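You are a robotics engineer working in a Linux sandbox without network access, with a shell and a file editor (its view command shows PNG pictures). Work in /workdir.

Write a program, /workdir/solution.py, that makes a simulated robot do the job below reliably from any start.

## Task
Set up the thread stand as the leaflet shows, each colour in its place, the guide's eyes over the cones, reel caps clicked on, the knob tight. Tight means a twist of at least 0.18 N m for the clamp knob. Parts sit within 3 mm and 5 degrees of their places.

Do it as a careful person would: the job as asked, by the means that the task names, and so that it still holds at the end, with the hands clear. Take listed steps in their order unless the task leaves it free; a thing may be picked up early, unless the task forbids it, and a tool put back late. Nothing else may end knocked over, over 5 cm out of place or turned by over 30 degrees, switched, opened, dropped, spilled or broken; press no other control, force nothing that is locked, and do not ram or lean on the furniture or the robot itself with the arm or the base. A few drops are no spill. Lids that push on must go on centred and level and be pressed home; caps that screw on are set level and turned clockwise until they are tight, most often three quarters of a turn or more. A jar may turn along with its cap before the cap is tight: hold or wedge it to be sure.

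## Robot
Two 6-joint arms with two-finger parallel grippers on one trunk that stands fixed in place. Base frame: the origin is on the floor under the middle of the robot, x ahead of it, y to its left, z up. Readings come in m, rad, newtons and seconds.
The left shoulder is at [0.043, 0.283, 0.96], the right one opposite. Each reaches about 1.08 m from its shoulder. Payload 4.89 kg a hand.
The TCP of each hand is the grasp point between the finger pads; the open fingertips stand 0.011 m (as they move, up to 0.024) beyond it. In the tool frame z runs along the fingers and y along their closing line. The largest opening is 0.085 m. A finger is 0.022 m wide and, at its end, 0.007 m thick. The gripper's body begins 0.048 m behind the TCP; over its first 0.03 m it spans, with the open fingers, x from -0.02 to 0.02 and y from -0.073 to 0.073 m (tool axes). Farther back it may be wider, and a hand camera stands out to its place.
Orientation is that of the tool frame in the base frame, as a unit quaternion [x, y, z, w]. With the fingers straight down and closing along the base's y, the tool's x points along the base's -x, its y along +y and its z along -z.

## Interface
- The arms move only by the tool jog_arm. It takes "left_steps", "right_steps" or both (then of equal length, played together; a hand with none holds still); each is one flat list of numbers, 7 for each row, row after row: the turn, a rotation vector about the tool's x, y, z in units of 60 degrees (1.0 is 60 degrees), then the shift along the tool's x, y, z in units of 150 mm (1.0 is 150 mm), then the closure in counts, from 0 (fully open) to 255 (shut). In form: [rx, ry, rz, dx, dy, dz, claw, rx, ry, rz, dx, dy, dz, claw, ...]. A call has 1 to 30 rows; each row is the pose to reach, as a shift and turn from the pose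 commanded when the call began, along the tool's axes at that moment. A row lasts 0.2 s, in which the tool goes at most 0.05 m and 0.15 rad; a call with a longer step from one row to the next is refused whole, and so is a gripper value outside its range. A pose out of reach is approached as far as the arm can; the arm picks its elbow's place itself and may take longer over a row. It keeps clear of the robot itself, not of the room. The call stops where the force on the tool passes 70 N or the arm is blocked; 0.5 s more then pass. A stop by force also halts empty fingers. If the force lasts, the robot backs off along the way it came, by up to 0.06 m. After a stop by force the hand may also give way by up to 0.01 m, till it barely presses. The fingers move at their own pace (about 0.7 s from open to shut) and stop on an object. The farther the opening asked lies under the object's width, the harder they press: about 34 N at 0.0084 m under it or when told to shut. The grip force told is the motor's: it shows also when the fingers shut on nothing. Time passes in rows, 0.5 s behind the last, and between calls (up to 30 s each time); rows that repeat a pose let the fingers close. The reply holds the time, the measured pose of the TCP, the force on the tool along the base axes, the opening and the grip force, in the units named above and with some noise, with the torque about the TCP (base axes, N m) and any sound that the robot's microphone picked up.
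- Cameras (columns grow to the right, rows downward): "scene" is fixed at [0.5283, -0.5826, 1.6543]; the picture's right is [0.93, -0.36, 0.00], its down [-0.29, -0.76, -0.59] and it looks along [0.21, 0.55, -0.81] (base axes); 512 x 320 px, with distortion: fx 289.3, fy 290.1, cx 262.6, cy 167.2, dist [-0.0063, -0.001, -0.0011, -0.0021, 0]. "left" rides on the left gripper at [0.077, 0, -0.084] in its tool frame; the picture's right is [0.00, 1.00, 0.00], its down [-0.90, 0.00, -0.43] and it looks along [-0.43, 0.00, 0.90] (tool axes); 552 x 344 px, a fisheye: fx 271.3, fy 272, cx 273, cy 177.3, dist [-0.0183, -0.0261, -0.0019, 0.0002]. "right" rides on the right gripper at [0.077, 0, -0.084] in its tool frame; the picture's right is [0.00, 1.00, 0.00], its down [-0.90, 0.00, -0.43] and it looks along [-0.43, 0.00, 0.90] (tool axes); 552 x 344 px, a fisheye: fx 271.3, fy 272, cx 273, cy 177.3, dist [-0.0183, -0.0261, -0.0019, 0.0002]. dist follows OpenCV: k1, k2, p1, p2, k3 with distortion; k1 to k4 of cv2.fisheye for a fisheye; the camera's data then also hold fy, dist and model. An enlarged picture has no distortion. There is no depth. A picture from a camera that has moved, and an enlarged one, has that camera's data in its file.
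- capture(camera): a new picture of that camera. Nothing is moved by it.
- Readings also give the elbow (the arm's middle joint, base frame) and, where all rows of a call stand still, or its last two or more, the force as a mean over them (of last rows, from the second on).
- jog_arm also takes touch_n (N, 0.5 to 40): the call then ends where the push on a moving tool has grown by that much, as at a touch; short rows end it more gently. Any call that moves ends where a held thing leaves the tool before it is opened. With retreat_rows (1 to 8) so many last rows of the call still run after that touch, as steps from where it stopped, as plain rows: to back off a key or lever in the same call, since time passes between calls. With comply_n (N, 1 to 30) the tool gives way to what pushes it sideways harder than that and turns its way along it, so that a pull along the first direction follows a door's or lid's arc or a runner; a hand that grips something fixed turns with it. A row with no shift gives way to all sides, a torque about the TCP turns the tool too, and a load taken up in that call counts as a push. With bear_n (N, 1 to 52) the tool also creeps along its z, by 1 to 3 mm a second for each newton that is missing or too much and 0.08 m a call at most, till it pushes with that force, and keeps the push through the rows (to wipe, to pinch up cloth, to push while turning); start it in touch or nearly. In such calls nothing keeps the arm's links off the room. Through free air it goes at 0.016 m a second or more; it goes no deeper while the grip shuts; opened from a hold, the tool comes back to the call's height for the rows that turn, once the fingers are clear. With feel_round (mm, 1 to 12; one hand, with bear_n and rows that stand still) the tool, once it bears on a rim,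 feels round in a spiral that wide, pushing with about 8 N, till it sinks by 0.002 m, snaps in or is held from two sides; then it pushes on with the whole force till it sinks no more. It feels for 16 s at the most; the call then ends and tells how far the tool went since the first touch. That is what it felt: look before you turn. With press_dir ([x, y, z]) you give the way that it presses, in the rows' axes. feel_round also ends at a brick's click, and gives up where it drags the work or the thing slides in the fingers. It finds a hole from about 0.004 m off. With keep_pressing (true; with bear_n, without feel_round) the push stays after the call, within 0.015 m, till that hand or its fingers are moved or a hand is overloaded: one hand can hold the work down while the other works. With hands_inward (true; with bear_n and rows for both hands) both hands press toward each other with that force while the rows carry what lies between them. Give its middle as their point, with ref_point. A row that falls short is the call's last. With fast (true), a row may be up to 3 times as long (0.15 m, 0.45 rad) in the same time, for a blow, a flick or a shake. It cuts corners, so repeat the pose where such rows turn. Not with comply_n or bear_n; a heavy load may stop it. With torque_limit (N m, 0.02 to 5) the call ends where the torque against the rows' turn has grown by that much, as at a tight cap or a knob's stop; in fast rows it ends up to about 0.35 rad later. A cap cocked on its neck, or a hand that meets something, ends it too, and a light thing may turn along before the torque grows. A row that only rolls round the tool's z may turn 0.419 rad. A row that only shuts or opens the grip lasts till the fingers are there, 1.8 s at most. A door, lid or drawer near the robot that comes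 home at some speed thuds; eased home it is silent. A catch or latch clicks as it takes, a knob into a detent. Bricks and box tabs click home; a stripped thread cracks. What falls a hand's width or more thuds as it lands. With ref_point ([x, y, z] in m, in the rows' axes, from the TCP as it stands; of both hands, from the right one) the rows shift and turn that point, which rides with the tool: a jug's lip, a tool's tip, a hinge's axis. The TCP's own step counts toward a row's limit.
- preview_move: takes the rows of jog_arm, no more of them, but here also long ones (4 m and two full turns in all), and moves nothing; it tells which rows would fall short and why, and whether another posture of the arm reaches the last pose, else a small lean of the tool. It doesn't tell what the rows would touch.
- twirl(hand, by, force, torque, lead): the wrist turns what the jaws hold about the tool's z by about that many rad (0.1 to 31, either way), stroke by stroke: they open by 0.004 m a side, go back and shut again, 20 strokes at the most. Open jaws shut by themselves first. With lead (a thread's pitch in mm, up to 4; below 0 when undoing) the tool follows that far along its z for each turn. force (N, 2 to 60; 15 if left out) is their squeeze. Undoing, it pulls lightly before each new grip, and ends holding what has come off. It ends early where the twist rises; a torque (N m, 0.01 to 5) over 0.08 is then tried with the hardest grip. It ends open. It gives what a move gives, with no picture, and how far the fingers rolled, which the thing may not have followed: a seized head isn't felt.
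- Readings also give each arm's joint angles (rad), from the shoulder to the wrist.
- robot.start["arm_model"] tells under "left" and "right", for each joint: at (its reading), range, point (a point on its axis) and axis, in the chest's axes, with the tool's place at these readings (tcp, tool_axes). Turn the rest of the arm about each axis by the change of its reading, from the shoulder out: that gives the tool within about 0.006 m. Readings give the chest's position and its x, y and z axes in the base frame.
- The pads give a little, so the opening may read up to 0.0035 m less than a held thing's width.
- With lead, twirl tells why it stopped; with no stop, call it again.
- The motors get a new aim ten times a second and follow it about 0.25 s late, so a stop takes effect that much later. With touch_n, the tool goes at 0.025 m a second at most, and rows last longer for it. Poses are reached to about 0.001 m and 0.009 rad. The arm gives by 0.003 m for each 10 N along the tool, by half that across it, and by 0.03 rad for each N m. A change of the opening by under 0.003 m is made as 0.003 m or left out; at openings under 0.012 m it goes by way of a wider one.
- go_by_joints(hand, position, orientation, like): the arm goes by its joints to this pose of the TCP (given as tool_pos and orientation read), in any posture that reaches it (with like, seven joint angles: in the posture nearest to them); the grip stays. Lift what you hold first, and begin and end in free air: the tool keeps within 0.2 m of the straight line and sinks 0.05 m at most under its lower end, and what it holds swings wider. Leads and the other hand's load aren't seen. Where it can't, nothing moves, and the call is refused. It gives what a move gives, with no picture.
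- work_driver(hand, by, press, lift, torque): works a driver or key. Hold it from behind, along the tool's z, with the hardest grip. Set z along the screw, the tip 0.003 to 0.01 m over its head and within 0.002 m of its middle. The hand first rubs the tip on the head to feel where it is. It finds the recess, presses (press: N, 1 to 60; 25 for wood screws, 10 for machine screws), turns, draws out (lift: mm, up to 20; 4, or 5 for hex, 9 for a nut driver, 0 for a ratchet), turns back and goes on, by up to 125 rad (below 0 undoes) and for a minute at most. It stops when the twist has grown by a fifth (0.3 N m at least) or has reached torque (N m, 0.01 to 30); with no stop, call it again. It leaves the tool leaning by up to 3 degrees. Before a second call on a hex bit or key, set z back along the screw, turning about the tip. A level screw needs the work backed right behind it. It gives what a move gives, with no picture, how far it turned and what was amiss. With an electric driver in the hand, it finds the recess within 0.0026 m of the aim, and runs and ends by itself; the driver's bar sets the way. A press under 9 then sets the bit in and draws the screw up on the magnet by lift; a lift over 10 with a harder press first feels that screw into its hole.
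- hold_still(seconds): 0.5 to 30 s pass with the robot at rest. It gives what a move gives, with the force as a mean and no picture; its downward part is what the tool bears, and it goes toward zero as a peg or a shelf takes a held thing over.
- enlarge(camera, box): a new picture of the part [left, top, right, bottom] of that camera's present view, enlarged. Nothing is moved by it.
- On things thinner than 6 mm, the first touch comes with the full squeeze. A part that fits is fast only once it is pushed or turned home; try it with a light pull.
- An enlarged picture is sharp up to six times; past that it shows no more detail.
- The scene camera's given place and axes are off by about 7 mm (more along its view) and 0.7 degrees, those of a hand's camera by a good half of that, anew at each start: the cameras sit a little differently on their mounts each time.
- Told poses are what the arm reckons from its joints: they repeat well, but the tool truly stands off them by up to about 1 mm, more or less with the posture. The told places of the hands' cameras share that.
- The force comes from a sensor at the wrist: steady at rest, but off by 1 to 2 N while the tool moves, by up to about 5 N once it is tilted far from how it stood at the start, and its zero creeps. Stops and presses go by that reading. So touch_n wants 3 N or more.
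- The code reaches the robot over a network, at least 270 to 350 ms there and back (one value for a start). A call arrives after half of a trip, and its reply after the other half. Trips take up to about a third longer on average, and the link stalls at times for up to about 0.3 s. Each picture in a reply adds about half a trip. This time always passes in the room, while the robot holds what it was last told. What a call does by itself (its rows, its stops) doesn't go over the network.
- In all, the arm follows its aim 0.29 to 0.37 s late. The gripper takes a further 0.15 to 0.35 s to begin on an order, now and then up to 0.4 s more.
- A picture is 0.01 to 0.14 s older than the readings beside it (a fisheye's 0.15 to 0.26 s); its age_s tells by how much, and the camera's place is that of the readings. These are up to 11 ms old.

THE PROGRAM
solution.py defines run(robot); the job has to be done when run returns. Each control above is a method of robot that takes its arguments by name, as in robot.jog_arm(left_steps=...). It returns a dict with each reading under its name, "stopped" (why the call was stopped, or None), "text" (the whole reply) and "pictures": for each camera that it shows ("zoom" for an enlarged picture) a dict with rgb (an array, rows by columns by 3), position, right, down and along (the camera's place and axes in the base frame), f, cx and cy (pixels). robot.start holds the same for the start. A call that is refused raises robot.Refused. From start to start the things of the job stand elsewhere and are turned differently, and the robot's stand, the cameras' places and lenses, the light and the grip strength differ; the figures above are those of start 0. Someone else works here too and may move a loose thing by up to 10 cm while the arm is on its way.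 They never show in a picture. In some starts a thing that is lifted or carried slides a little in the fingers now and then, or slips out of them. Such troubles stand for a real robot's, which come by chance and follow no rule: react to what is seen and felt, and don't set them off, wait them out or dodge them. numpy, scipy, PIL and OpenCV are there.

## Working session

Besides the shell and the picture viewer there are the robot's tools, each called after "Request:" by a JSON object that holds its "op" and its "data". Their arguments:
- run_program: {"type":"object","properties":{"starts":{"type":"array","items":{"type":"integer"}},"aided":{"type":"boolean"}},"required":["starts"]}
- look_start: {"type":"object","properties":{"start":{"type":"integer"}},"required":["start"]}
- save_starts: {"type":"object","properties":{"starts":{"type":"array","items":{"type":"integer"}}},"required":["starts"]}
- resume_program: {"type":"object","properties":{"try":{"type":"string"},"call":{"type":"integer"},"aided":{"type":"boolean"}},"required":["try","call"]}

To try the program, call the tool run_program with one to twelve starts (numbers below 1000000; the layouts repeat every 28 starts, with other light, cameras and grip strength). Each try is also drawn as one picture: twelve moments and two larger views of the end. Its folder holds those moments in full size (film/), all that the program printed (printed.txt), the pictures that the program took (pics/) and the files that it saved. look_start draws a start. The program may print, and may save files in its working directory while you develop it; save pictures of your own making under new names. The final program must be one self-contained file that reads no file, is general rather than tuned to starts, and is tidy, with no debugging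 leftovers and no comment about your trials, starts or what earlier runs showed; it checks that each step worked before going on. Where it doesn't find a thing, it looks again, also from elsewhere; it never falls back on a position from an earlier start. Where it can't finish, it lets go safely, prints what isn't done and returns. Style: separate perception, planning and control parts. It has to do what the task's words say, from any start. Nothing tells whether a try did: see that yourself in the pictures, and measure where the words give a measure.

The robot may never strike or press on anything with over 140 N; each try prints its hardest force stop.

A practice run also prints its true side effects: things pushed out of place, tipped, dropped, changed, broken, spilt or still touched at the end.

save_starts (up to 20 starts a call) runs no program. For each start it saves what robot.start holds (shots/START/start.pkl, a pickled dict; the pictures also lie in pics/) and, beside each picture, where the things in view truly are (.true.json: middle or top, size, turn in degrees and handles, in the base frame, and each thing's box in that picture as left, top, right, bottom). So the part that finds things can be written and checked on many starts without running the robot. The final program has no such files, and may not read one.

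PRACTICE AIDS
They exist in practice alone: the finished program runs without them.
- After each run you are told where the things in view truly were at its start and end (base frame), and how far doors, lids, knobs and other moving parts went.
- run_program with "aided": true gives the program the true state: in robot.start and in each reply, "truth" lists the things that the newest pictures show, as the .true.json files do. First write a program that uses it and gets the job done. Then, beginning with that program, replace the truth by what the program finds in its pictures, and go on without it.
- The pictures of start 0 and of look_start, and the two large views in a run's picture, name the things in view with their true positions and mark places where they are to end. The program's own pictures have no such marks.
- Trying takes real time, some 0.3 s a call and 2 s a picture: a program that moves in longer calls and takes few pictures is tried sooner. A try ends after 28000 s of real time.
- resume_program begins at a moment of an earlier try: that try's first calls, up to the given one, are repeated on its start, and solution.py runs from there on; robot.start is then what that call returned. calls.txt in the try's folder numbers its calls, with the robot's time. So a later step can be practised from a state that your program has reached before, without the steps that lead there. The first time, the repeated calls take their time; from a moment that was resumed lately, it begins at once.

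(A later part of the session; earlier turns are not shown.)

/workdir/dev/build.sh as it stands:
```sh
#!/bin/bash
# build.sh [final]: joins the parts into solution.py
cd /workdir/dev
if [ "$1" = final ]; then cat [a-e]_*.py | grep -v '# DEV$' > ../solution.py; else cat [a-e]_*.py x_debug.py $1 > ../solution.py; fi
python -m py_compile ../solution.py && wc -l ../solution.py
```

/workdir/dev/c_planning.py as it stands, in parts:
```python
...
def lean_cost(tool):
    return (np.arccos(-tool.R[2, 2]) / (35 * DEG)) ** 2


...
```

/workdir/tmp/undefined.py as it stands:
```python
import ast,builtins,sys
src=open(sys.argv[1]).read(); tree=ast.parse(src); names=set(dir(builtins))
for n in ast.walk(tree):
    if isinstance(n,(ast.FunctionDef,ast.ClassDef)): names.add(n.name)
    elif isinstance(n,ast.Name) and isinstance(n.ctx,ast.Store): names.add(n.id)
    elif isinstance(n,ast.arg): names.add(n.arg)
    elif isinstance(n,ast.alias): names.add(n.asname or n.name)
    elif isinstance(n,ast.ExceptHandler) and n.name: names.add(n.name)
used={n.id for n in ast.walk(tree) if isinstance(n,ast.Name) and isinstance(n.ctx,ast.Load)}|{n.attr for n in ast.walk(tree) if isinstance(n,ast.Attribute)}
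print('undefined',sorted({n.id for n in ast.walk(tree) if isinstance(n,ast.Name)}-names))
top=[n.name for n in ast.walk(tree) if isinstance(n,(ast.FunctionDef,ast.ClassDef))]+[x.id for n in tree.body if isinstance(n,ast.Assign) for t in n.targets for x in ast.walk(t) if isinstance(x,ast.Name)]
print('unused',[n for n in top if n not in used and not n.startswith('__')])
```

```bash
cd /workdir; cat dev/b_perception.py
```

```text
# ======================================================================================
# Perception
# ======================================================================================

TABLE_HEIGHT = 0.74
WOOD = np.float32([0.62, 0.472, 0.35])  # the table's colour, which sets the white balance
COLOURS = {  # spans of hue (degrees), saturation and value
    "wood": ((15, 38), (0.28, 0.65), (0.2, 9)), "tan": ((31, 44), (0.28, 0.58), (0.42, 9)),
    "teal": ((160, 200), (0.25, 1), (0.2, 9)), "pink": ((315, 346), (0.26, 1), (0.3, 9)),
    "red": ((347, 372), (0.5, 1), (0.2, 9)), "yellow": ((40, 62), (0.58, 1), (0.3, 9)),
    "blue": ((208, 242), (0.42, 1), (0.2, 9)), "green": ((100, 156), (0.22, 1), (0.12, 9)),
    "purple": ((250, 302), (0.22, 1), (0.12, 9)),
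    "white": ((0, 360), (0, 0.2), (0.47, 9)), "black": ((0, 360), (0, 0.27), (0, 0.42)),
}


class View:
    """An enlarged (pinhole) picture from a hand's camera."""

    def __init__(self, picture, tool, opening, mount, load=None):
        axes = np.column_stack([picture[key] for key in ("right", "down", "along")])
        u, _, vt = np.linalg.svd(axes)
        self.told = Pose(picture["position"], u @ vt)
        self.tool, self.opening, self.mount, self.load = tool, opening, mount, load
        self.f, self.centre = picture["f"], np.array([picture["cx"], picture["cy"]])
        self.rgb = np.asarray(picture["rgb"], np.float32) / 255
        self.size = np.array(self.rgb.shape[1::-1])
        self._slopes, self._colours, self._hand_mask = {}, None, (None, None)

    @property
    def camera(self):
        """Where the camera truly is: the told pose, corrected by the error of its mount."""
        return self.told * Pose(self.mount[:3], turn(self.mount[3:]))

    def project(self, points, camera=None):
        local = (camera or self.camera).local(points)
        return self.f * local[..., :2] / np.maximum(local[..., 2:], 1e-3) + self.centre

    def contains(self, pixels, margin):
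        return ((pixels >= margin) & (pixels < self.size - margin)).all(axis=-1)

    def pixel_size(self, point):
        return max(self.camera.local(point)[2], 0.03) / self.f

    def sample(self, image, pixels):
        """Values of an image at pixels (rows by columns by 2); zero outside of it."""
        pixels = np.clip(pixels, -9, 9999).astype(np.float32)
        return cv2.remap(image, pixels[..., 0], pixels[..., 1], cv2.INTER_LINEAR)

    def slopes(self, blur):
        """Colour gradients along the columns and along the rows."""
        if blur not in self._slopes:
            lab = cv2.cvtColor(self.rgb, cv2.COLOR_RGB2Lab) * np.float32([1, 1.5, 1.5])
            lab = cv2.GaussianBlur(lab, (0, 0), blur)
            self._slopes[blur] = [cv2.Sobel(lab, -1, *order, scale=blur / 8) for order in ((1, 0), (0, 1))]
        return self._slopes[blur]

    def edge_strength(self, pixels, normals, blur):
        """Colour change across an edge; pixels is points by trials by 2, normals points by 2."""
        across = sum(self.sample(slope, pixels) * normals[:, i, None, None].astype(np.float32)
                     for i, slope in enumerate(self.slopes(blur)))
        return np.linalg.norm(across, axis=-1)

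    def colour(self, name):
        """1 where the picture shows that colour."""
        if self._colours is None:
            rgb = cv2.GaussianBlur(self.rgb, (0, 0), 0.8)
            hue, saturation, value = cv2.split(cv2.cvtColor(rgb, cv2.COLOR_RGB2HSV))
            wooden = (hue > 10) & (hue < 45) & (saturation > 0.25) & (value > 0.2)
            if wooden.mean() > 0.04:
                rgb = rgb * (WOOD / np.median(rgb[wooden], axis=0))
            self._colours = cv2.split(cv2.cvtColor(rgb, cv2.COLOR_RGB2HSV))
        hue, saturation, value = self._colours
        hues, saturations, values = COLOURS[name]
        return np.float32(((hue - hues[0]) % 360 <= hues[1] - hues[0])
                          & (saturation >= saturations[0]) & (saturation <= saturations[1])
                          & (value >= values[0]) & (value <= values[1]))

    def blank_out(self, mask, points):
        """Clears the mask where the convex hull of the points shows."""
        points = points[self.camera.local(points)[:, 2] > 0.002]
        if len(points) > 2:
            pixels = np.clip(self.project(points), -20000, 20000)
            cv2.fillConvexPoly(mask, cv2.convexHull(pixels.astype(np.int32)), 0)

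    def open_to_view(self):
        """1 where the robot's own hand, and the load that is to be overlooked, are not in the way."""
        key = self.mount.tobytes()
        if self._hand_mask[0] != key:
            margin = 0.0015 if self.mount.any() else 0.007
            mask = np.ones(self.rgb.shape[:2], np.uint8)
            for brick in finger_bricks(self.opening) + [PALM]:
                self.blank_out(mask, self.tool.apply(brick.corners(margin)))
            if self.load:
                self.blank_out(mask, (self.tool * self.load.pose).apply(BOUNDS[self.load.kind].corners(0.005)))
            self._hand_mask = (key, mask.astype(np.float32))
        return self._hand_mask[1]

    def unexplained(self, things, margin):
        """1 where neither the hand nor, within so many pixels, one of the things shows."""
        mask = np.uint8(self.open_to_view())
        for thing in things:
            for solid in SHAPES[thing.kind]:
                self.blank_out(mask, thing.pose.apply(solid.skin()))
        return np.float32(cv2.erode(mask, np.ones((2 * margin + 1, 2 * margin + 1))))

    def sees(self, points, things):
        """Which points are in the picture and hidden neither by the hand nor by the things."""
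        camera = self.camera
        pixels = self.project(points, camera)
        seen = self.contains(pixels, 5) & (self.sample(self.open_to_view(), pixels[None])[0] > 0.99)
        if seen.any():
            reach = np.r_[np.arange(0.0015, 0.03, 0.0015), np.arange(0.03, 0.26, 0.004)]
            rays = points[seen, None] + reach[:, None] * unit(camera.p - points[seen])[:, None]
            free = np.ones(len(rays), bool)
            for thing in things:
                radius = np.linalg.norm(BOUNDS[thing.kind].half)
                if np.linalg.norm(rays[::3, ::6] - thing.middle, axis=-1).min() < radius + 0.04:
                    free &= thing.distance(rays, within=0.0).min(axis=1) > -0.0004
            seen[seen] = free
        return seen


class EdgeSet:
    """Points on the edges of one body, in its own frame, as one view shows them."""

    def __init__(self, view, points, directions):
        self.view, self.points, self.directions = view, points, directions
        self.targets = self.normals = self.found = None

    @classmethod
    def of_thing(cls, view, thing, others=()):
        points, directions = thing.edges(view.camera.p)
        seen = view.sees(thing.pose.apply(points), [thing, *others])
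        return cls(view, points[seen], directions[seen])

    @classmethod
    def of_fingers(cls, view):
        lines = [line(*(np.array(edge) * [1, side, 1]), 0.0007) for edge in FINGER_EDGES for side in (1, -1)]
        points, directions = (np.vstack(part) for part in zip(*lines))
        seen = view.contains(view.project(view.tool.apply(points)), 16)
        return cls(view, points[seen], directions[seen])

    def __len__(self):
        return len(self.points)

    def projected(self, pose):
        camera = self.view.camera
        pixels = self.view.project(pose.apply(self.points), camera)
        along = unit(self.view.project(pose.apply(self.points + 1e-4 * self.directions), camera) - pixels)
        return pixels, np.c_[along[:, 1], -along[:, 0]]

    def match(self, pose, reach):
        """Finds the edge nearest to each point, within `reach` pixels across it."""
        pixels, normals = self.projected(pose)
        step = 0.5
        across = np.arange(-reach - step, reach + 1.5 * step, step)
        trials = pixels[:, None] + across[:, None] * normals[:, None]
        along = np.c_[-normals[:, 1], normals[:, 0]][:, None]
        strength = np.mean([self.view.edge_strength(trials + s * along, normals, 1.0)
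                            for s in (-1.5, 0, 1.5)], axis=0)
        middle, before, after = strength[:, 1:-1], strength[:, :-2], strength[:, 2:]
        merit = np.where((middle >= before) & (middle > after), np.sqrt(middle), 0)
        best = (merit * np.exp(-0.5 * (across[1:-1] / (0.7 * reach)) ** 2)).argmax(axis=1)
        rows = np.arange(len(best))
        a, b, c = before[rows, best], middle[rows, best], after[rows, best]
        offset = across[best + 1] + step * np.clip(0.5 * (a - c) / np.minimum(a - 2 * b + c, -1e-6), -1, 1)
        self.targets, self.normals = pixels + offset[:, None] * normals, normals
        self.found = np.where(merit[rows, best] > 0, np.clip((b - 0.7) / 1.5, 0, 1), 0)

    def misfit(self, pose):
        return ((self.view.project(pose.apply(self.points)) - self.targets) * self.normals).sum(axis=1)


def least_squares(misfit, weights, start, spread, scale):
    """Robust Gauss-Newton with a prior of the given spread round zero."""
    x = start.copy()
    free = np.flatnonzero(spread)
    prior = np.diag(spread[free] ** -2.0)
    residual = misfit(x)
    slopes = np.column_stack([(misfit(x + 1e-5 * np.eye(len(x))[i]) - residual) / 1e-5 for i in free])
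    for _ in range(6):
        weighted = slopes * (weights / (1 + (residual / scale) ** 2) ** 2)[:, None]
        normal = weighted.T @ slopes + prior
        step = -np.linalg.solve(normal, weighted.T @ residual + prior @ x[free])
        x[free] += step
        residual = residual + slopes @ step
    return x


@dataclass
class Fit:
    """A fitted pose, the share of its edge points that the pictures bear out, and how many were in view."""
    pose: Pose
    support: float = 0.0
    count: int = 0


def coarse_search(edge_sets, pose, frame, reach, yaws):
    """The shift in the frame's xy plane and the turn about its z that put most edge points on edges."""
    pixel = min(e.view.pixel_size(pose.p) for e in edge_sets)
    step = max(1.5 * pixel, reach / 16)
    axis = np.arange(-np.ceil(reach / step), np.ceil(reach / step) + 1) * step
    shifts = np.array([(x, y, 0) for x in axis for y in axis]) @ frame.R.T
    best = (-1.0, pose)
    for yaw in yaws:
        turned = pose.nudged([0, 0, 0, 0, 0, yaw], frame)
        score = np.zeros(len(shifts))
        for edges in edge_sets:
            view, some = edges.view, slice(None, None, 1 + len(edges) // 130)
            blur = float(np.clip(np.round(0.6 * step / view.pixel_size(pose.p)), 1, 4))
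            trials = view.project(turned.apply(edges.points[some])[:, None] + shifts)
            strength = view.edge_strength(trials, edges.projected(turned)[1][some], blur)
            score += (strength / (strength + 2.5)).mean(axis=0) * len(edges)
        score *= 1 - 0.04 * (np.linalg.norm(shifts, axis=1) / reach) ** 2 - 0.04 * (yaw / (max(yaws) or 1)) ** 2
        if score.max() > best[0]:
            best = (score.max(), turned.shifted(shifts[score.argmax()]))
    return best[1]


def fit_pose(thing, views, others, spread, reach=0.0, yaws=(0.0,), frame=None, squash=0.0):
    """Fits a thing's edges to the views.

    `spread` is the prior for its shifts along and turns about the axes of `frame` (0: fixed), by default a
    level one at its foot; `squash` that for the share by which it is narrower along the frame's z.
    With `reach`, a coarse search over that far and over `yaws` comes first.
    """
    def edges_at(pose):
        trial = Thing(thing.kind, pose)
        sets = [EdgeSet.of_thing(view, trial, [t for t in others if t is not thing]) for view in views]
        return [edges for edges in sets if len(edges) >= 6]

    start, spread, frame = thing.pose, np.append(spread, squash), frame or Pose(thing.pose.p)
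    edge_sets = edges_at(start)
    if reach and edge_sets:
        start = coarse_search(edge_sets, start, frame, reach, yaws)
        edge_sets = edges_at(start)
    if not edge_sets:
        return Fit(start)
    change, across = np.zeros(7), frame.R[:, 2] @ start.R

    def shown(x):
        return start.nudged(x[:6], frame) * Pose(R=np.eye(3) - x[6] * np.outer(across, across))

    def misfit(x):
        return np.concatenate([edges.misfit(shown(x)) for edges in edge_sets])

    for pixels in (7, 4, 3, 2.5):
        for edges in edge_sets:
            edges.match(shown(change), pixels)
        found = np.concatenate([edges.found for edges in edge_sets])
        change = least_squares(misfit, found, change, spread, 0.6 * pixels)
    return Fit(start.nudged(change[:6], frame), (found * (np.abs(misfit(change)) < 1.5)).mean(), len(found))


def base_in_view(base, view, others=()):
    """Where one view alone puts the base, even if the camera's mount is not known yet."""
    return fit_pose(base, [view], others, [0.01] * 5 + [0.03], 0.022, np.arange(-2, 3) * 1.5 * DEG)


def calibrate(base, views, mounts, others=()):
    """Fits the base's pose and the errors of the cameras' mounts together; gives the support.

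    The base, seen from afar, tells how each camera is turned; the open fingertips tell where it sits.
    """
    start = base.pose
    spread = np.r_[0.02, 0.02, 0.0006, 0, 0, 0.1, np.tile([0.005] * 3 + [0.007] * 3, len(mounts))]
    x = np.concatenate([np.zeros(6), *mounts])

    def misfit(values):
        for i, mount in enumerate(mounts):
            mount[:] = values[6 + 6 * i:12 + 6 * i]
        base.pose = start.nudged(values[:6], Pose(start.p))
        return np.concatenate([edges.misfit(base.pose) for edges in outlines]
                              + [edges.misfit(edges.view.tool) for edges in fingers])

    def adjust(scale):
        found = np.concatenate([edges.found for edges in outlines + fingers])
        values = least_squares(misfit, found, x, spread, scale)
        return values, (found * (np.abs(misfit(values)) < 1.5)).mean()

    outlines, fingers = [], []
    for view in views:
        fit = base_in_view(base, view)
        edges = EdgeSet.of_thing(view, Thing("base", fit.pose), others)
        if fit.support > 0.4 and len(edges) > 30:
            edges.match(fit.pose, 2.5)
            outlines.append(edges)
    if len(outlines) < 2:
        return 0.0
    for scale in (30, 10, 3):
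        x, support = adjust(scale)
    outlines = [edges for edges in (EdgeSet.of_thing(view, base, others) for view in views) if len(edges) > 30]
    for pixels in (24, 12, 6, 3, 2):
        fingers = [EdgeSet.of_fingers(view) for view in views]
        for edges in fingers:
            edges.match(edges.view.tool, pixels)
        for edges in outlines:
            edges.match(base.pose, min(pixels, 4))
        x, support = adjust(0.6 * pixels)
    return support


# How each kind shows from above: its colour, the height and the half sizes of that patch.
PATCHES = {
    "base": ("teal", PLATE_TOP, (0.14, 0.078)), "leaflet": ("white", 0.0, (0.21, 0.025)),
    "block": ("tan", 0.028, (0.04, 0.035)), "guide": ("white", 0.012, (0.105, 0.01)),
    "holder": ("white", 0.004, 0.028), "cushion": ("pink", 0.027, 0.018),
    "cap": ("black", 0.004, 0.014), "knob": ("black", 0.018, 0.014),
    **{f"{colour} cone": (colour, 0.04, 0.026) for colour in CONE_COLOURS},
    **{f"{colour} reel": (colour, 0.015, 0.012) for colour in REEL_COLOURS},
}
CELL = 0.004
GRID = np.stack(np.meshgrid(np.arange(0.35, 1.4, CELL), np.arange(-0.85, 0.85, CELL), indexing="ij"), axis=-1)
LYING_FLAT = [0.01, 0.01, 0.0007, 0, 0, 0.1]


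def map_of(colour, height, views, known=()):
    """The table seen from above: in what share of the views a cell, at that height, has the colour."""
    cells = np.dstack([GRID, np.full(GRID.shape[:2], TABLE_HEIGHT + height)])
    votes = voters = 0
    for view in views:
        pixels, free = view.project(cells), view.unexplained(known, 2) if known else view.open_to_view()
        votes = votes + view.sample(view.colour(colour) * free, pixels)
        voters = voters + view.sample(free, pixels)
    return votes / np.maximum(voters, 1)


def table_top(views):
    """1 in the cells of the table's top."""
    wooden = cv2.morphologyEx(np.uint8(map_of("wood", 0, views) > 0.45), cv2.MORPH_OPEN, np.ones((5, 5)))
    top = np.zeros(wooden.shape, np.float32)
    if wooden.any():
        cv2.fillConvexPoly(top, cv2.convexHull(cv2.findNonZero(wooden)), 1)
    return top


def patch_kernel(half, yaw, border=0.012):
    """Rewards the colour within the patch and, less so, its absence round it."""
    cells = int((np.linalg.norm(half) + 1.5 * border) / CELL) + 1
    axis = np.arange(-cells, cells + 1) * CELL
    points = np.stack(np.meshgrid(axis, axis, indexing="ij"), axis=-1) @ yaw_turn(yaw)[:2, :2]
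    outside = box_distance(np.abs(points) - half) if np.ndim(half) else np.linalg.norm(points, axis=-1) - half
    patch, round_it = outside < 0, (outside > 0.002) & (outside < border)
    return np.float32(patch / patch.sum() - 0.6 * round_it / round_it.sum())


def candidates(kind, views, region, count):
    """Rough poses at which the kind's patch of colour shows, best first, with their scores."""
    colour, height, half = PATCHES[kind]
    shown = map_of(colour, height, views) * region
    yaws = np.arange(-180, 0, 4) * DEG if np.ndim(half) else [0.0]
    scores = np.array([cv2.filter2D(shown, -1, patch_kernel(half, yaw), borderType=cv2.BORDER_CONSTANT)
                       for yaw in yaws])
    best = scores.max(axis=0)
    for _ in range(count):
        cell = np.unravel_index(best.argmax(), best.shape)
        if best[cell] < 0.15:
            return
        pose = Pose([*GRID[cell], TABLE_HEIGHT], yaw_turn(yaws[scores[:, cell[0], cell[1]].argmax()]))
        if kind == "leaflet":
            pose = pose * Pose([0, -half[1], 0.002], turn([np.pi / 2 - LEAFLET_LEAN, 0, 0]))
        yield pose, float(best[cell])
        best[np.linalg.norm(GRID - GRID[cell], axis=-1) < max(np.min(half), 0.022)] = 0


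def settle(kind, pose, views, others, reach=0.012):
    """Fits a thing that stands on the table near a rough pose, trying each way round."""
    if not np.ndim(PATCHES[kind][2]):
        return fit_pose(Thing(kind, pose), views, others, LYING_FLAT[:5] + [0], reach)
    ways = {"base": (0, 180), "guide": (0, 180), "block": (0, 90)}.get(kind, (0,))
    sweep = np.linspace(-1, 1, 7) * (15 if kind == "block" else 4.5) * DEG
    fits = [fit_pose(Thing(kind, Pose(pose.p, yaw_turn(way * DEG) @ pose.R)), views, others, LYING_FLAT,
                     reach, sweep) for way in ways]
    return max(fits, key=lambda fit: fit.support)


EXPECTED = {"leaflet": 1, "base": 1, "block": 1, "mast": 1, "guide": 1, "red cone": 1, "yellow cone": 1,
            "blue cone": 1, "green reel": 1, "purple reel": 1, "holder": 3, "cushion": 1, "knob": 1, "cap": 2}
HOST_SPREADS = {"base": [0.001, 0.001, 0.0007, 0, 0, 0.004], "mast": [0.0007, 0.0007, 0.0005, 0.012, 0.012, 0.02],
                "guide": [0.002, 0.002, 0.001, 0.01, 0.01, 0.03]}


def least_support(kind):
    """What a fit needs to be believed; wooden things stand out little from the table."""
    return {"block": 0.42, "cushion": 0.5, "mast": 0.5}.get(kind, 0.6)


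def overlaps(thing, others):
    return any(other.distance(thing.skin()).min() < -0.004 or thing.distance(other.skin()).min() < -0.004
               for other in others if np.linalg.norm(other.pose.p - thing.pose.p) < 0.3)


def find(kind, count, views, known, region):
    """Up to `count` things of that kind on the table, apart from the known things."""
    ranked = []
    for pose, score in candidates(kind, views, region, 12 if kind == "leaflet" else count + 3):
        fit = settle(kind, pose, views, known, 0.03 if kind == "leaflet" else 0.012)
        if fit.support > least_support(kind) and score > 0.25:
            ranked.append((fit.support + 0.5 * score, Thing(kind, fit.pose)))
    found = []
    for _, thing in sorted(ranked, key=lambda pair: -pair[0]):
        if len(found) < count and not overlaps(thing, known + found):
            found.append(thing)
    return found


def find_base(views, region, former=None, mounted=()):
    """The base, whichever way round; what was mounted on the former one has moved along with it."""
    ranked = []
    for (pose, _), way in itertools.product(candidates("base", views, region, 1), (0, np.pi)):
        base = Thing("base", Pose(pose.p, yaw_turn(way) @ pose.R))
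        riders = [Thing(thing.kind, base.pose * former.pose.inverse() * thing.pose) for thing in mounted]
        fits = [base_in_view(base, view, riders) for view in views]
        if former:
            base.pose = max(fits, key=lambda fit: fit.support * fit.count).pose
            base.pose = Pose([*base.pose.p[:2], former.pose.p[2]], yaw_turn(base.pose.yaw))
        ranked.append((sum(fit.support for fit in fits), way, base))
    return max(ranked)[2] if ranked else None


# How a part that has fallen over shows: its colour, the middle of that along its axis, its height and its area.
FALLEN = {"mast": ("white", 0.1, 0.008, 0.003), "guide": ("white", 0.007, 0.01, 0.004),
          "holder": ("white", 0.016, 0.018, 0.0018), "cushion": ("pink", 0.027, 0.022, 0.0006),
          "cap": ("black", 0.005, 0.008, 0.0004), "knob": ("black", 0.014, 0.012, 0.0005),
          **{f"{colour} cone": (colour, 0.05, 0.028, 0.004) for colour in CONE_COLOURS},
          **{f"{colour} reel": (colour, 0.0275, 0.016, 0.001) for colour in REEL_COLOURS}}


def traces(kind, views, known, region):
    """Patches that may be such a part, however it lies, likeliest first: poses whose x runs along them."""
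    colour, _, height, area = FALLEN[kind]
    shown = map_of(colour, height, views, [thing for thing in known if thing.kind != "base"]) * region
    count, labels = cv2.connectedComponents(cv2.morphologyEx(np.uint8(shown > 0.55), cv2.MORPH_OPEN, np.ones((2, 2))))
    ranked = []
    for label in range(1, count):
        cells = GRID[labels == label] - CELL / 2
        mismatch = abs(np.log(len(cells) * CELL ** 2 / area))
        if mismatch < 1.7:
            x, y = np.linalg.eigh(np.cov(cells.T))[1][:, 1]
            ranked.append((mismatch, Pose([*cells.mean(axis=0), TABLE_HEIGHT + height], yaw_turn(np.arctan2(y, x)))))
    return [pose for _, pose in sorted(ranked, key=lambda pair: pair[0])]


def resting_ways(kind, heading):
    """The ways in which a part may be turned that lies along a heading, or any way if it is not long."""
    long = kind.endswith(("cone", "mast", "guide"))
    yaws = heading + np.arange(0, 360, 180 if long else 20) * DEG
    ways = [yaw_turn(yaw) for yaw in yaws[:{"guide": 2, "mast": 0}.get(kind, 1)]]
    for tilt in RESTING_TILTS.get(kind, ()):
        rolls = (0, np.pi / 2) if kind == "mast" else (0,)
        ways += [yaw_turn(yaw) @ turn([0, tilt * DEG, 0]) @ yaw_turn(roll)
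                 for yaw in yaws[:1 if tilt == 180 else None] for roll in rolls]
    return ways


def locate_fallen(kind, trace, views, others):
    """Fits a part at a trace in each way that it may lie, on the table or on the base; gives the best fit."""
    on_base = any(thing.kind == "base" and thing.distance(np.array([[*trace.p[:2], TABLE_HEIGHT + 0.007]]))[0] < 0
                  for thing in others)
    fits = []
    for axes in resting_ways(kind, trace.yaw):
        thing = Thing(kind, resting(kind, axes, FALLEN[kind][1] * UP, trace.p, TABLE_HEIGHT + on_base * PLATE_TOP))
        turns = kind == "guide" or 0.1 < thing.pose.tilt < 3
        fits.append(fit_pose(thing, views, others, LYING_FLAT[:5] + [0.1 * turns], 0.016,
                             np.arange(-3, 4) * 3 * DEG if turns else (0.0,), Pose(trace.p)))
    note("   ways", sorted([(round(f.support, 2), f.count, round(f.pose.tilt / DEG)) for f in fits])[::-1][:6])  # DEV
    best = max(fits, key=lambda fit: fit.support * fit.count ** 0.15)
    if best.support > 0.85:
        return best
    propped = fit_pose(Thing(kind, best.pose), views, others, [0.005] * 3 + [0.1] * 3, frame=Pose(trace.p))
    return propped if propped.support > best.support + 0.08 else best


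def locate_mast(pose, views, others):
    """The mast that stands near a pose; its edges tell which way round it is."""
    fits = [fit_pose(Thing("mast", pose * Pose(R=yaw_turn(way))), views, others,
                     [0.003, 0.003, 0.001, 0.005, 0.005, 0.03], 0.006) for way in (0, np.pi / 2)]
    return fits[1] if fits[1].support > fits[0].support + 0.08 else fits[0]


def locate_loose(thing, views, others):
    """Fits a thing again that should still be where it was."""
    others = [other for other in others if other is not thing]
    if thing.kind == "mast" and thing.pose.tilt < 0.3:
        return locate_mast(thing.pose, views, others)
    turns = thing.kind in ("base", "block", "guide", "leaflet") or thing.pose.tilt > 0.3
    return fit_pose(thing, views, others, LYING_FLAT[:5] + [0.05 * turns], 0.008)


def locate_held(held, view, others, height_known=False):
    """Fits the thing between the fingers; it may have slid along the pads and swung about their line."""
    pads = Pose(view.tool.apply([0, 0, 0.015]), yaw_turn(azimuth_of(view.tool)) @ turn([np.pi / 2, 0, 0]))
    thing = Thing(held.kind, view.tool * held.pose)
    squash = 0.0 if held.kind in ("mast", "guide") else 0.03
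    firm = fit_pose(thing, [view], others, [0.0007, 0.0005, 0.0005, 0.006, 0.006, 0.008], frame=pads, squash=squash)
    change = thing.pose.inverse() * firm.pose
    if firm.support > 0.75 and np.linalg.norm(change.p) < 0.002 and change.tilt < 1.2 * DEG:
        return firm
    spread = [0.002, 0.0005 if height_known else 0.003, 0.0005, 0.008, 0.008, 0.05]
    near = fit_pose(thing, [view], others, spread, frame=pads, squash=squash)
    far = fit_pose(thing, [view], others, spread, 0.012, np.arange(-8, 9) * 2 * DEG, pads, squash)
    return max((firm.support + 0.07, 2, firm), (near.support + 0.04, 1, near), (far.support, 0, far))[2]


def slide_along_sight(pose, tool, height):
    """A pose moved along the camera's line of sight, where a picture tells least, till it is that much higher."""
    sight = pose.p - tool.apply(CAMERA_PLACE)
    return pose.shifted(sight * np.sign(height) * max(abs(height) - 0.001, 0) / sight[2])


def locate_seated(thing, rise, view, others):
    """Fits a part that should be on its seat, but may be stuck up to `rise` over it."""
    spread = [0.0008, 0.0008, 0.003, 0.02, 0.02, 0.03 * (thing.kind in HOST_SPREADS)]
    best = fit_pose(thing, [view], others, spread)
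    if best.support < 0.8:
        for height in np.arange(0.002, rise + 0.004, 0.004):
            fit = fit_pose(Thing(thing.kind, thing.pose.raised(height)), [view], others, spread, 0.002)
            best = fit if fit.support > best.support + 0.05 else best
    return best


def strangers(view, things, place, top, radius=0.13):
    """The area of the largest coloured patch on the table near a place that no known thing accounts for."""
    unexplained = view.unexplained(things, int(0.008 / view.pixel_size(place)))
    coloured = np.max([view.colour(name) for name in COLOURS if name not in ("wood", "tan", "black")], axis=0)
    cells = view.project(np.dstack([GRID, np.full(top.shape, TABLE_HEIGHT)]))
    near = (np.linalg.norm(GRID - place[:2], axis=-1) < radius) * cv2.erode(top, np.ones((9, 9)))
    patches = np.uint8(view.sample(coloured * unexplained, cells) * near > 0.5)
    count, _, sizes, _ = cv2.connectedComponentsWithStats(patches)
    return sizes[1:, cv2.CC_STAT_AREA].max() * CELL ** 2 if count > 1 else 0.0


# Where the leaflet's drawings show the cones and the reels, pin by pin, and how large a spot is read.
CONE_DRAWINGS = [([(0.133, 0.222), (0.152, 0.219), (0.170, 0.216)], (0.004, 0.010)),
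                 ([(-0.047, 0.046), (-0.024, 0.042), (-0.002, 0.038)], (0.004, 0.009)),
                 ([(0.086, 0.050), (0.126, 0.050), (0.165, 0.050)], (0.011, 0.011))]
REEL_DRAWINGS = [([(-0.161, 0.136), (-0.140, 0.134)], (0.006, 0.008))]


def read_colours(leaflet, views, colours, drawings):
    """The colours in the order of their pins, or None if the pictures leave doubt."""
    spot = np.stack(np.meshgrid(np.linspace(-1, 1, 9), np.linspace(-1, 1, 9), [0.0]), axis=-1)[:, :, 0]
    shares = np.zeros((len(colours), len(colours)))
    for view, (places, half) in itertools.product(views, drawings):
        for pin, place in enumerate(places):
            pixels = view.project(leaflet.pose.apply(spot * (*half, 0) + (*place, 0)))
            for i, colour in enumerate(colours):
                shares[pin, i] += view.sample(view.colour(colour) * view.open_to_view(), pixels).mean()
    orders = sorted((-shares[range(len(colours)), order].sum(), order)
                    for order in itertools.permutations(range(len(colours))))
    note("leaflet", shares.round(2).tolist())  # DEV
    return [colours[i] for i in orders[0][1]] if orders[1][0] - orders[0][0] > 0.3 else None
```

```bash
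cd /workdir; sed -i 's|return (np.arccos(-tool.R\[2, 2\]) / (35 \* DEG)) \*\* 2|return ((np.pi - tool.tilt) / (35 * DEG)) ** 2|' dev/c_planning.py; grep -n "def lean_cost" -A2 dev/c_planning.py; dev/build.sh; python tmp/undefined.py solution.py; cat dev/off.py; cat tmp/t6.py
```

```text
276:def lean_cost(tool):
277-    return ((np.pi - tool.tilt) / (35 * DEG)) ** 2
278-
2140 ../solution.py
undefined []
unused ['run']
"""offline helpers"""
import sys,glob,json,re,time,pickle
sys.path.insert(0,'/workdir/tmp')
from truth import truth
for f in sorted(glob.glob('/workdir/dev/[a-e]_*.py')): exec(compile(open(f).read(),f,'exec'))
np.set_printoptions(precision=4,suppress=True,linewidth=170)
CAM_R=np.array([[0,1,0],[-0.9029,0,-0.4299],[-0.4299,0,0.9029]]).T
def load(f,mount=None,opening=0.085):
    j=json.load(open(f[:-4]+'.json')); j['rgb']=cv2.imread(f)[:,:,::-1]
    v=View(j,None,opening,np.zeros(6) if mount is None else mount); v.tool=v.told*Pose(CAMERA_PLACE,CAM_R).inverse(); v.name=f
    return v
NAMES={'thread stand base':'base','cone holder':'holder','red overlock cone':'red cone','yellow overlock cone':'yellow cone','blue overlock cone':'blue cone','green cotton reel':'green reel','purple cotton reel':'purple reel','pin cushion':'cushion','guide mast':'mast','thread guide':'guide','reel cap':'cap','clamp knob':'knob'}
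def true_things(s):
    out=[]
    for t in truth(s%28):
        if t['name'] not in NAMES: continue
        k=NAMES[t['name']]; P=Pose([*t['centre'][:2],t['foot_top_z'][0]],yaw_turn(t['yaw']*DEG))
        if k=='guide': P=P*Pose([0,0.0235,0])
        out.append(Thing(k,P))
        if k=='mast': out.append(Thing('block',P.raised(-0.006)))
    return out
def draw(view,things,others=None,scale=2,crop=None):
    im=(view.rgb[:,:,::-1]*255).astype(np.uint8).copy()
    im[view.open_to_view()<0.5,0]=90
    im=cv2.resize(im,None,fx=scale,fy=scale,interpolation=cv2.INTER_CUBIC)
    for t in things:
        e=EdgeSet.of_thing(view,t,[o for o in (others if others is not None else things) if o is not t])
        if not len(e): continue
        e.match(t.pose,2.5); ok=(e.found>0.5)&(np.abs(e.misfit(t.pose))<1.5)
        for u,o in zip(e.projected(t.pose)[0],ok):
            cv2.circle(im,tuple(np.round(((u+0.5)*scale-0.5)*8).astype(int)),int(5*scale),(0,255,0) if o else (0,0,255),-1,cv2.LINE_AA,3)
    return im
def sheet(ims,cols,f='/workdir/tmp/g.png'):
    ims=list(ims)
    while len(ims)%cols: ims.append(ims[0]*0)
    cv2.imwrite(f,np.vstack([np.hstack(ims[i:i+cols]) for i in range(0,len(ims),cols)]))
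def survey_views(d):
    F=sorted(glob.glob(d+'/pics/*zoom.png')); m={h:np.zeros(6) for h in HANDS}
    return [load(f,m['right' if i in(1,3) else 'left']) for i,f in enumerate(F)],m

def calviews(d):
    s=int(d.split('start')[1]); vs,m=survey_views(d); M,p,R=pickle.load(open(f'/workdir/tmp/cal{s}.pkl','rb'))
    for h in HANDS: m[h][:]=M[h]
    return s,vs
def layout(s):
    T=true_things(s); L=pickle.load(open('/workdir/tmp/leaflets.pkl','rb'))
    T.append(Thing('leaflet',Pose(*L[s]) if s in L else Pose([1.04,0.03,0.742],yaw_turn(-np.pi/2)@turn([np.pi/3,0,0]))))
    return T
def runviews(d):
    F=sorted(glob.glob(d+'/pics/*zoom.png')); V=pickle.load(open(d+'/views.pkl','rb')); out=[]
    F=F[len(F)-len(V):] if len(F)>len(V) else F
    for f,r in zip(F,V):
        v=load(f,r['mount'].copy(),r['opening']); v.tool=Pose(*r['tool']); v.hand=r['hand']
        v.things=[Thing(k,Pose(p,R)) for k,p,R in r['things']]
        v.held=r['held'] and Thing(r['held'][0],Pose(*r['held'][1:])); out.append(v)
    return out
exec(open('/workdir/dev/off.py').read())
top=np.float32((GRID[...,0]>.58)&(GRID[...,0]<1.25)&(np.abs(GRID[...,1])<.62))
for s in range(int(sys.argv[1]),int(sys.argv[2])):
    T=layout(s); done=set(); out=[]; t0=time.time()
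    for place in assembly_places(CONE_COLOURS,REEL_COLOURS):
        for k in range(3):
            parts=[t for t in T if t.kind==place.kind and t not in done]
            p=plan_step(parts,place,T,top)
            lean=p and np.arcsin(-p.take.R[2,0])/DEG
            if not p or p.cost>3.2 or p.drop or p.place is not place: out.append('%s:%s'%(place.kind[:3],'NONE' if not p else '%s%d/%.1f%s%s'%(p.hand[0].upper(),round(lean),p.cost,'d'*bool(p.drop),'' if p.place is place else '>'+str(np.round(p.place.seat.p[:2],2)))))
            part=p.part if p else parts[0]; part.pose=(p.place if p else place).pose(T)
            if not p or p.place is place: break
        done.add(part)
    k=plan_strokes(part,T)
    print(s,' '.join(out),'| strokes',k and '%s lean %.0f sweep %.0f'%(k.hand,np.arcsin(-k.tool.R[2,0])/DEG,k.sweep/DEG),'%.0fs'%(time.time()-t0),flush=True)
```

Request:
{"op": "run_program", "data": {"starts": [57,33,39]}}

```text
start 57: the program ran to its end; ended at 937 s after 390 calls; force stops 0; side effects: none; picture: runs/017_start57/film.png
truly, at the start (base frame, m): thread stand base middle [0.885, 0.073, 0.782], turned 97.0 degrees; cone holder middle [0.621, 0.248, 0.765], turned 75.0 degrees; cone holder middle [0.711, 0.326, 0.765], turned -150.0 degrees; cone holder middle [0.93, 0.322, 0.765], turned -98.0 degrees; red overlock cone middle [0.779, 0.451, 0.796], turned -22.0 degrees; yellow overlock cone middle [0.883, 0.43, 0.796], turned 147.0 degrees; blue overlock cone middle [0.642, 0.498, 0.796], turned 35.0 degrees; green cotton reel middle [0.814, -0.265, 0.767], turned 126.0 degrees; purple cotton reel middle [0.748, -0.467, 0.767], turned -134.0 degrees; pin cushion middle [0.645, -0.24, 0.758], turned 35.0 degrees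; guide mast middle [0.828, -0.165, 0.849], turned -114.0 degrees; thread guide middle [0.665, 0.053, 0.747], turned -62.0 degrees; reel cap middle [0.964, -0.31, 0.748], turned 78.0 degrees; reel cap middle [0.906, -0.302, 0.748], turned -65.0 degrees; clamp knob middle [0.665, -0.329, 0.752], turned -83.0 degrees; mast block middle [0.828, -0.165, 0.756], turned -114.0 degrees
truly, at the end (base frame, m): thread stand base middle [0.885, 0.073, 0.782], turned 97.0 degrees; cone holder middle [0.888, -0.017, 0.779], turned 39.0 degrees; cone holder middle [0.877, 0.072, 0.779], turned -67.0 degrees; cone holder middle [0.867, 0.162, 0.779], turned -111.0 degrees; red overlock cone middle [0.889, -0.017, 0.814], turned -55.0 degrees; yellow overlock cone middle [0.877, 0.073, 0.814], turned 139.0 degrees; blue overlock cone middle [0.867, 0.162, 0.814], turned 2.0 degrees; green cotton reel middle [0.949, -0.02, 0.781], turned 136.0 degrees; purple cotton reel middle [0.943, 0.035, 0.781], turned -56.0 degrees; pin cushion middle [0.924, 0.164, 0.772], turned 102.0 degrees; guide mast middle [0.828, 0.066, 0.857], turned -81.0 degrees; thread guide middle [0.851, 0.069, 0.941], turned 96.0 degrees; reel cap middle [0.942, 0.035, 0.817], turned 135.0 degrees; reel cap middle [0.949, -0.02, 0.817], turned -58.0 degrees; clamp knob middle [0.828, 0.066, 0.96], turned -82.0 degrees
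calibrated 0.93 [0.8847 0.0732 0.7402] 96.9 [ 0.  -2.5  1.7  0.8 -2.9 -4.4] [ 0.8 -1.1  7.8  4.6  3.8 -4.7]
mast r15 tries 0 h 0.2>0.2 | sup 1.00 [-0.   0.1 -0. ] tilt 0.0 yaw 0.3
holder r15 tries 5 h 53.8>46.6 | sup 0.94 [-0.3  0.3 -0.3] tilt 0.4 yaw -0.0
holder l-35 tries 0 h -0.4>-0.4 | sup 0.72 [0.1 0.1 0.5] tilt 0.9 yaw 0.0
holder l0 tries 0 h 0.8>0.8 | sup 0.86 [-0.  -0.   0.6] tilt 0.5 yaw -0.0
red cone l20 tries 0 h 0.2>0.2 | sup 0.97 [0.3 0.3 0.4] tilt 0.4 yaw -0.0
yellow cone l5 tries 0 h -0.1>-0.1 | sup 0.95 [ 0.1  0.8 -0.1] tilt 0.3 yaw -0.0
blue cone l0 tries 0 h 0.5>0.5 | sup 0.95 [ 0.6 -0.   1.7] tilt 0.7 yaw -0.0
green reel r20 tries 0 h 19.9>19.9 | sup 0.86 [-0.  -0.1 -0.1] tilt 0.2 yaw -0.0
staged purple reel r0 tries 0 h -0.3>-0.3
purple reel l20 tries 4 h 19.9>19.9 | sup 0.88 [-0.1 -0.4 -0.3] tilt 0.2 yaw -0.0
cap r20 tries 0 h 10.4>-0.3 | sup 0.79 [ 0.1 -0.   1. ] tilt 0.9 yaw 0.0
cap r30 tries 0 h 11.4>1.1 | sup 0.85 [-0.3 -0.3  1.2] tilt 1.9 yaw -0.0
cushion l5 tries 0 h 0.5>0.5 | sup 0.82 [ 0.  -0.1  0.8] tilt 0.3 yaw 0.0
guide l0 tries 0 h -0.4>-0.4 | sup 0.99 [ 0.7 -1.   0.5] tilt 0.6 yaw 0.2
knob r15 tries 0 h 6.7>6.7 | sup 0.82 [-0.9 -0.2  5.5] tilt 0.3 yaw 0.0
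tight after 6.06 turns
knob height -1.8, guide askew -4.4
knob height -2.2, guide askew -0.8
The thread stand is set up.

start 33: the program ran to its end; ended at 907 s after 370 calls; force stops 0; side effects: none; picture: runs/017_start33/film.png
truly, at the start (base frame, m): thread stand base middle [0.804, 0.018, 0.782], turned -92.0 degrees; cone holder middle [0.621, 0.332, 0.765], turned 111.0 degrees; cone holder middle [0.758, 0.473, 0.765], turned -175.0 degrees; cone holder middle [0.953, 0.368, 0.765], turned -78.0 degrees; red overlock cone middle [0.806, 0.234, 0.796], turned 59.0 degrees; yellow overlock cone middle [0.715, 0.231, 0.796], turned -80.0 degrees; blue overlock cone middle [0.954, 0.165, 0.796], turned -45.0 degrees; green cotton reel middle [0.971, -0.397, 0.767], turned 173.0 degrees; purple cotton reel middle [0.745, -0.46, 0.767], turned 72.0 degrees; pin cushion middle [0.799, -0.38, 0.758], turned 14.0 degrees; guide mast middle [0.831, -0.263, 0.849], turned -92.0 degrees; thread guide middle [0.625, -0.055, 0.747], turned -89.0 degrees; reel cap middle [0.888, -0.184, 0.748], turned 82.0 degrees; reel cap middle [0.748, -0.234, 0.748], turned -47.0 degrees; clamp knob middle [0.615, -0.483, 0.752], turned -45.0 degrees; mast block middle [0.831, -0.263, 0.756], turned -92.0 degrees
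truly, at the end (base frame, m): thread stand base middle [0.804, 0.018, 0.782], turned -92.0 degrees; cone holder middle [0.812, 0.018, 0.779], turned -31.0 degrees; cone holder middle [0.816, 0.108, 0.779], turned 157.0 degrees; cone holder middle [0.809, -0.072, 0.779], turned -110.0 degrees; red overlock cone middle [0.816, 0.108, 0.814], turned 47.0 degrees; yellow overlock cone middle [0.811, 0.018, 0.814], turned -93.0 degrees; blue overlock cone middle [0.809, -0.072, 0.814], turned -58.0 degrees; green cotton reel middle [0.756, 0.12, 0.781], turned 151.0 degrees; purple cotton reel middle [0.754, 0.066, 0.781], turned 80.0 degrees; pin cushion middle [0.75, -0.065, 0.772], turned 22.0 degrees; guide mast middle [0.862, 0.016, 0.857], turned -90.0 degrees; thread guide middle [0.838, 0.017, 0.941], turned -92.0 degrees; reel cap middle [0.754, 0.065, 0.817], turned 50.0 degrees; reel cap middle [0.756, 0.12, 0.817], turned -59.0 degrees; clamp knob middle [0.862, 0.016, 0.96], turned -14.0 degrees
calibrated 0.92 [0.8039 0.0177 0.7399] -92.3 [-0.3  0.5  1.3  1.1 -5.7 -2. ] [ 2.9 -0.9  3.5 -3.8 -1.2  3.4]
mast r15 tries 0 h -0.0>-0.0 | sup 0.93 [-0.   0.2  1.3] tilt 0.9 yaw -0.3
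holder: the holder is not where it was
   examined holder sup 0.99 [0.7128 0.4185 0.74  ] tilt 0
   looked round: base 0.92 missing []
holder l0 tries 0 h 25.9>0.3 | sup 0.96 [-0.3 -0.   0.1] tilt 0.2 yaw 0.0
holder l-5 tries 0 h 0.2>0.2 | sup 0.89 [ 0.2 -0.   0.3] tilt 0.1 yaw 0.0
holder l10 tries 0 h -0.0>-0.0 | sup 0.94 [0.4 0.1 0.3] tilt 0.6 yaw -0.0
red cone l0 tries 0 h -0.4>-0.4 | sup 0.98 [ 0.4 -0.5  0.7] tilt 0.3 yaw 0.0
yellow cone l10 tries 0 h -0.4>-0.4 | sup 0.97 [-0.5 -0.3  1. ] tilt 0.5 yaw 0.0
blue cone l15 tries 0 h -0.5>-0.5 | sup 0.98 [ 0.5 -0.5  0.6] tilt 0.5 yaw 0.0
green reel r10 tries 0 h 0.9>0.9 | sup 0.98 [ 0.2 -0.1  0.9] tilt 0.3 yaw -0.0
purple reel r0 tries 0 h 0.2>0.2 | sup 0.95 [ 0.7 -0.1  0.3] tilt 0.5 yaw 0.0
cap r5 tries 0 h 10.5>1.1 | sup 0.97 [-0.5 -0.1  1.8] tilt 1.1 yaw 0.0
cap r0 tries 0 h 2.2>0.8 | sup 0.85 [-0.4 -0.2  1.9] tilt 1.0 yaw -0.0
cushion r15 tries 0 h 1.4>1.4 | sup 0.96 [0.5 0.5 1.5] tilt 0.4 yaw 0.0
guide r25 tries 0 h 0.6>0.6 | sup 0.94 [ 1.3  0.8 -0.2] tilt 0.6 yaw -0.1
knob r20 tries 0 h 7.2>7.2 | sup 0.83 [ 0.3 -0.8  6.2] tilt 0.1 yaw 0.0
tight after 6.07 turns
knob height 0.7, guide askew -4.0
knob height 2.4, guide askew 0.5
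The thread stand is set up.

start 39: the program ran to its end; ended at 907 s after 354 calls; force stops 0; side effects: none; picture: runs/017_start39/film.png
truly, at the start (base frame, m): thread stand base middle [0.853, 0.013, 0.782], turned 79.0 degrees; cone holder middle [0.684, 0.156, 0.765], turned 89.0 degrees; cone holder middle [0.63, 0.254, 0.765], turned 30.0 degrees; cone holder middle [0.865, 0.368, 0.765], turned -20.0 degrees; red overlock cone middle [0.973, 0.359, 0.796], turned -49.0 degrees; yellow overlock cone middle [0.935, 0.243, 0.796], turned -135.0 degrees; blue overlock cone middle [0.724, 0.313, 0.796], turned -84.0 degrees; green cotton reel middle [0.706, -0.444, 0.767], turned -100.0 degrees; purple cotton reel middle [0.874, -0.237, 0.767], turned -18.0 degrees; pin cushion middle [0.824, -0.387, 0.758], turned -94.0 degrees; guide mast middle [0.981, -0.222, 0.849], turned -112.0 degrees; thread guide middle [0.662, -0.025, 0.747], turned 81.0 degrees; reel cap middle [0.736, -0.234, 0.748], turned -138.0 degrees; reel cap middle [0.794, -0.236, 0.748], turned 15.0 degrees; clamp knob middle [0.598, -0.207, 0.752], turned -116.0 degrees
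truly, at the end (base frame, m): thread stand base middle [0.853, 0.012, 0.782], turned 79.0 degrees; cone holder middle [0.827, -0.074, 0.779], turned 87.0 degrees; cone holder middle [0.845, 0.014, 0.779], turned 97.0 degrees; cone holder middle [0.863, 0.102, 0.779], turned -52.0 degrees; red overlock cone middle [0.828, -0.074, 0.814], turned -71.0 degrees; yellow overlock cone middle [0.846, 0.013, 0.814], turned -146.0 degrees; blue overlock cone middle [0.863, 0.101, 0.814], turned -95.0 degrees; green cotton reel middle [0.884, -0.096, 0.781], turned -91.0 degrees; purple cotton reel middle [0.896, -0.042, 0.781], turned -29.0 degrees; pin cushion middle [0.918, 0.086, 0.772], turned -25.0 degrees; guide mast middle [0.796, 0.024, 0.857], turned -99.0 degrees; thread guide middle [0.819, 0.019, 0.941], turned 79.0 degrees; reel cap middle [0.895, -0.042, 0.817], turned -139.0 degrees; reel cap middle [0.884, -0.096, 0.817], turned -7.0 degrees; clamp knob middle [0.796, 0.024, 0.96], turned 171.0 degrees
calibrated 0.94 [0.8532 0.0119 0.7397] 78.9 [ 2.4 -2.2  7.1  1.8  1.2 -2.7] [ 3.   2.8  4.1 -6.8 -0.9  2.9]
mast r25 tries 0 h -0.5>-0.5 | sup 1.00 [-0.2  0.1  0.2] tilt 0.1 yaw -0.3
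holder r0 tries 0 h 0.6>0.6 | sup 0.97 [-0.3  0.2 -0.3] tilt 0.2 yaw -0.0
holder r25 tries 0 h 0.0>0.0 | sup 0.88 [-0.1  0.2 -0.3] tilt 0.3 yaw -0.0
holder l0 tries 0 h 0.3>0.3 | sup 0.97 [-0.  -0.4 -0.4] tilt 0.3 yaw 0.0
red cone l15 tries 0 h 0.4>0.4 | sup 0.98 [ 0.1 -0.1  0.4] tilt 0.2 yaw 0.0
yellow cone l5 tries 0 h -0.2>-0.2 | sup 0.93 [ 0.5 -0.2 -0.7] tilt 0.2 yaw 0.0
blue cone l5 tries 0 h 0.1>0.1 | sup 0.99 [ 0.  -0.5  0.5] tilt 0.4 yaw 0.0
green reel r5 tries 0 h -0.3>-0.3 | sup 0.90 [ 0.3  0.1 -0.3] tilt 0.3 yaw -0.0
purple reel r10 tries 0 h 0.5>0.5 | sup 0.98 [ 0.5 -0.1 -0. ] tilt 0.2 yaw -0.0
cap r5 tries 0 h 2.2>1.2 | sup 0.91 [-0.3 -0.2  1. ] tilt 1.0 yaw -0.0
cap r10 tries 0 h 10.0>1.2 | sup 0.93 [-0.6  0.   1.4] tilt 1.1 yaw 0.0
staged cushion r0 tries 0 h 0.5>0.5
cushion l5 tries 0 h 0.6>0.6 | sup 0.84 [-0.2 -0.1  0.5] tilt 0.3 yaw -0.0
guide r0 tries 0 h 13.9>13.1 | sup 0.97 [-0.7 -0.2  0.1] tilt 0.1 yaw -0.4
knob l5 tries 0 h 7.6>7.6 | sup 0.82 [-0.1  0.8  7. ] tilt 0.5 yaw 0.0
tight after 6.05 turns
knob height 1.5, guide askew -4.1
knob height 2.0, guide askew 0.1
The thread stand is set up.
```

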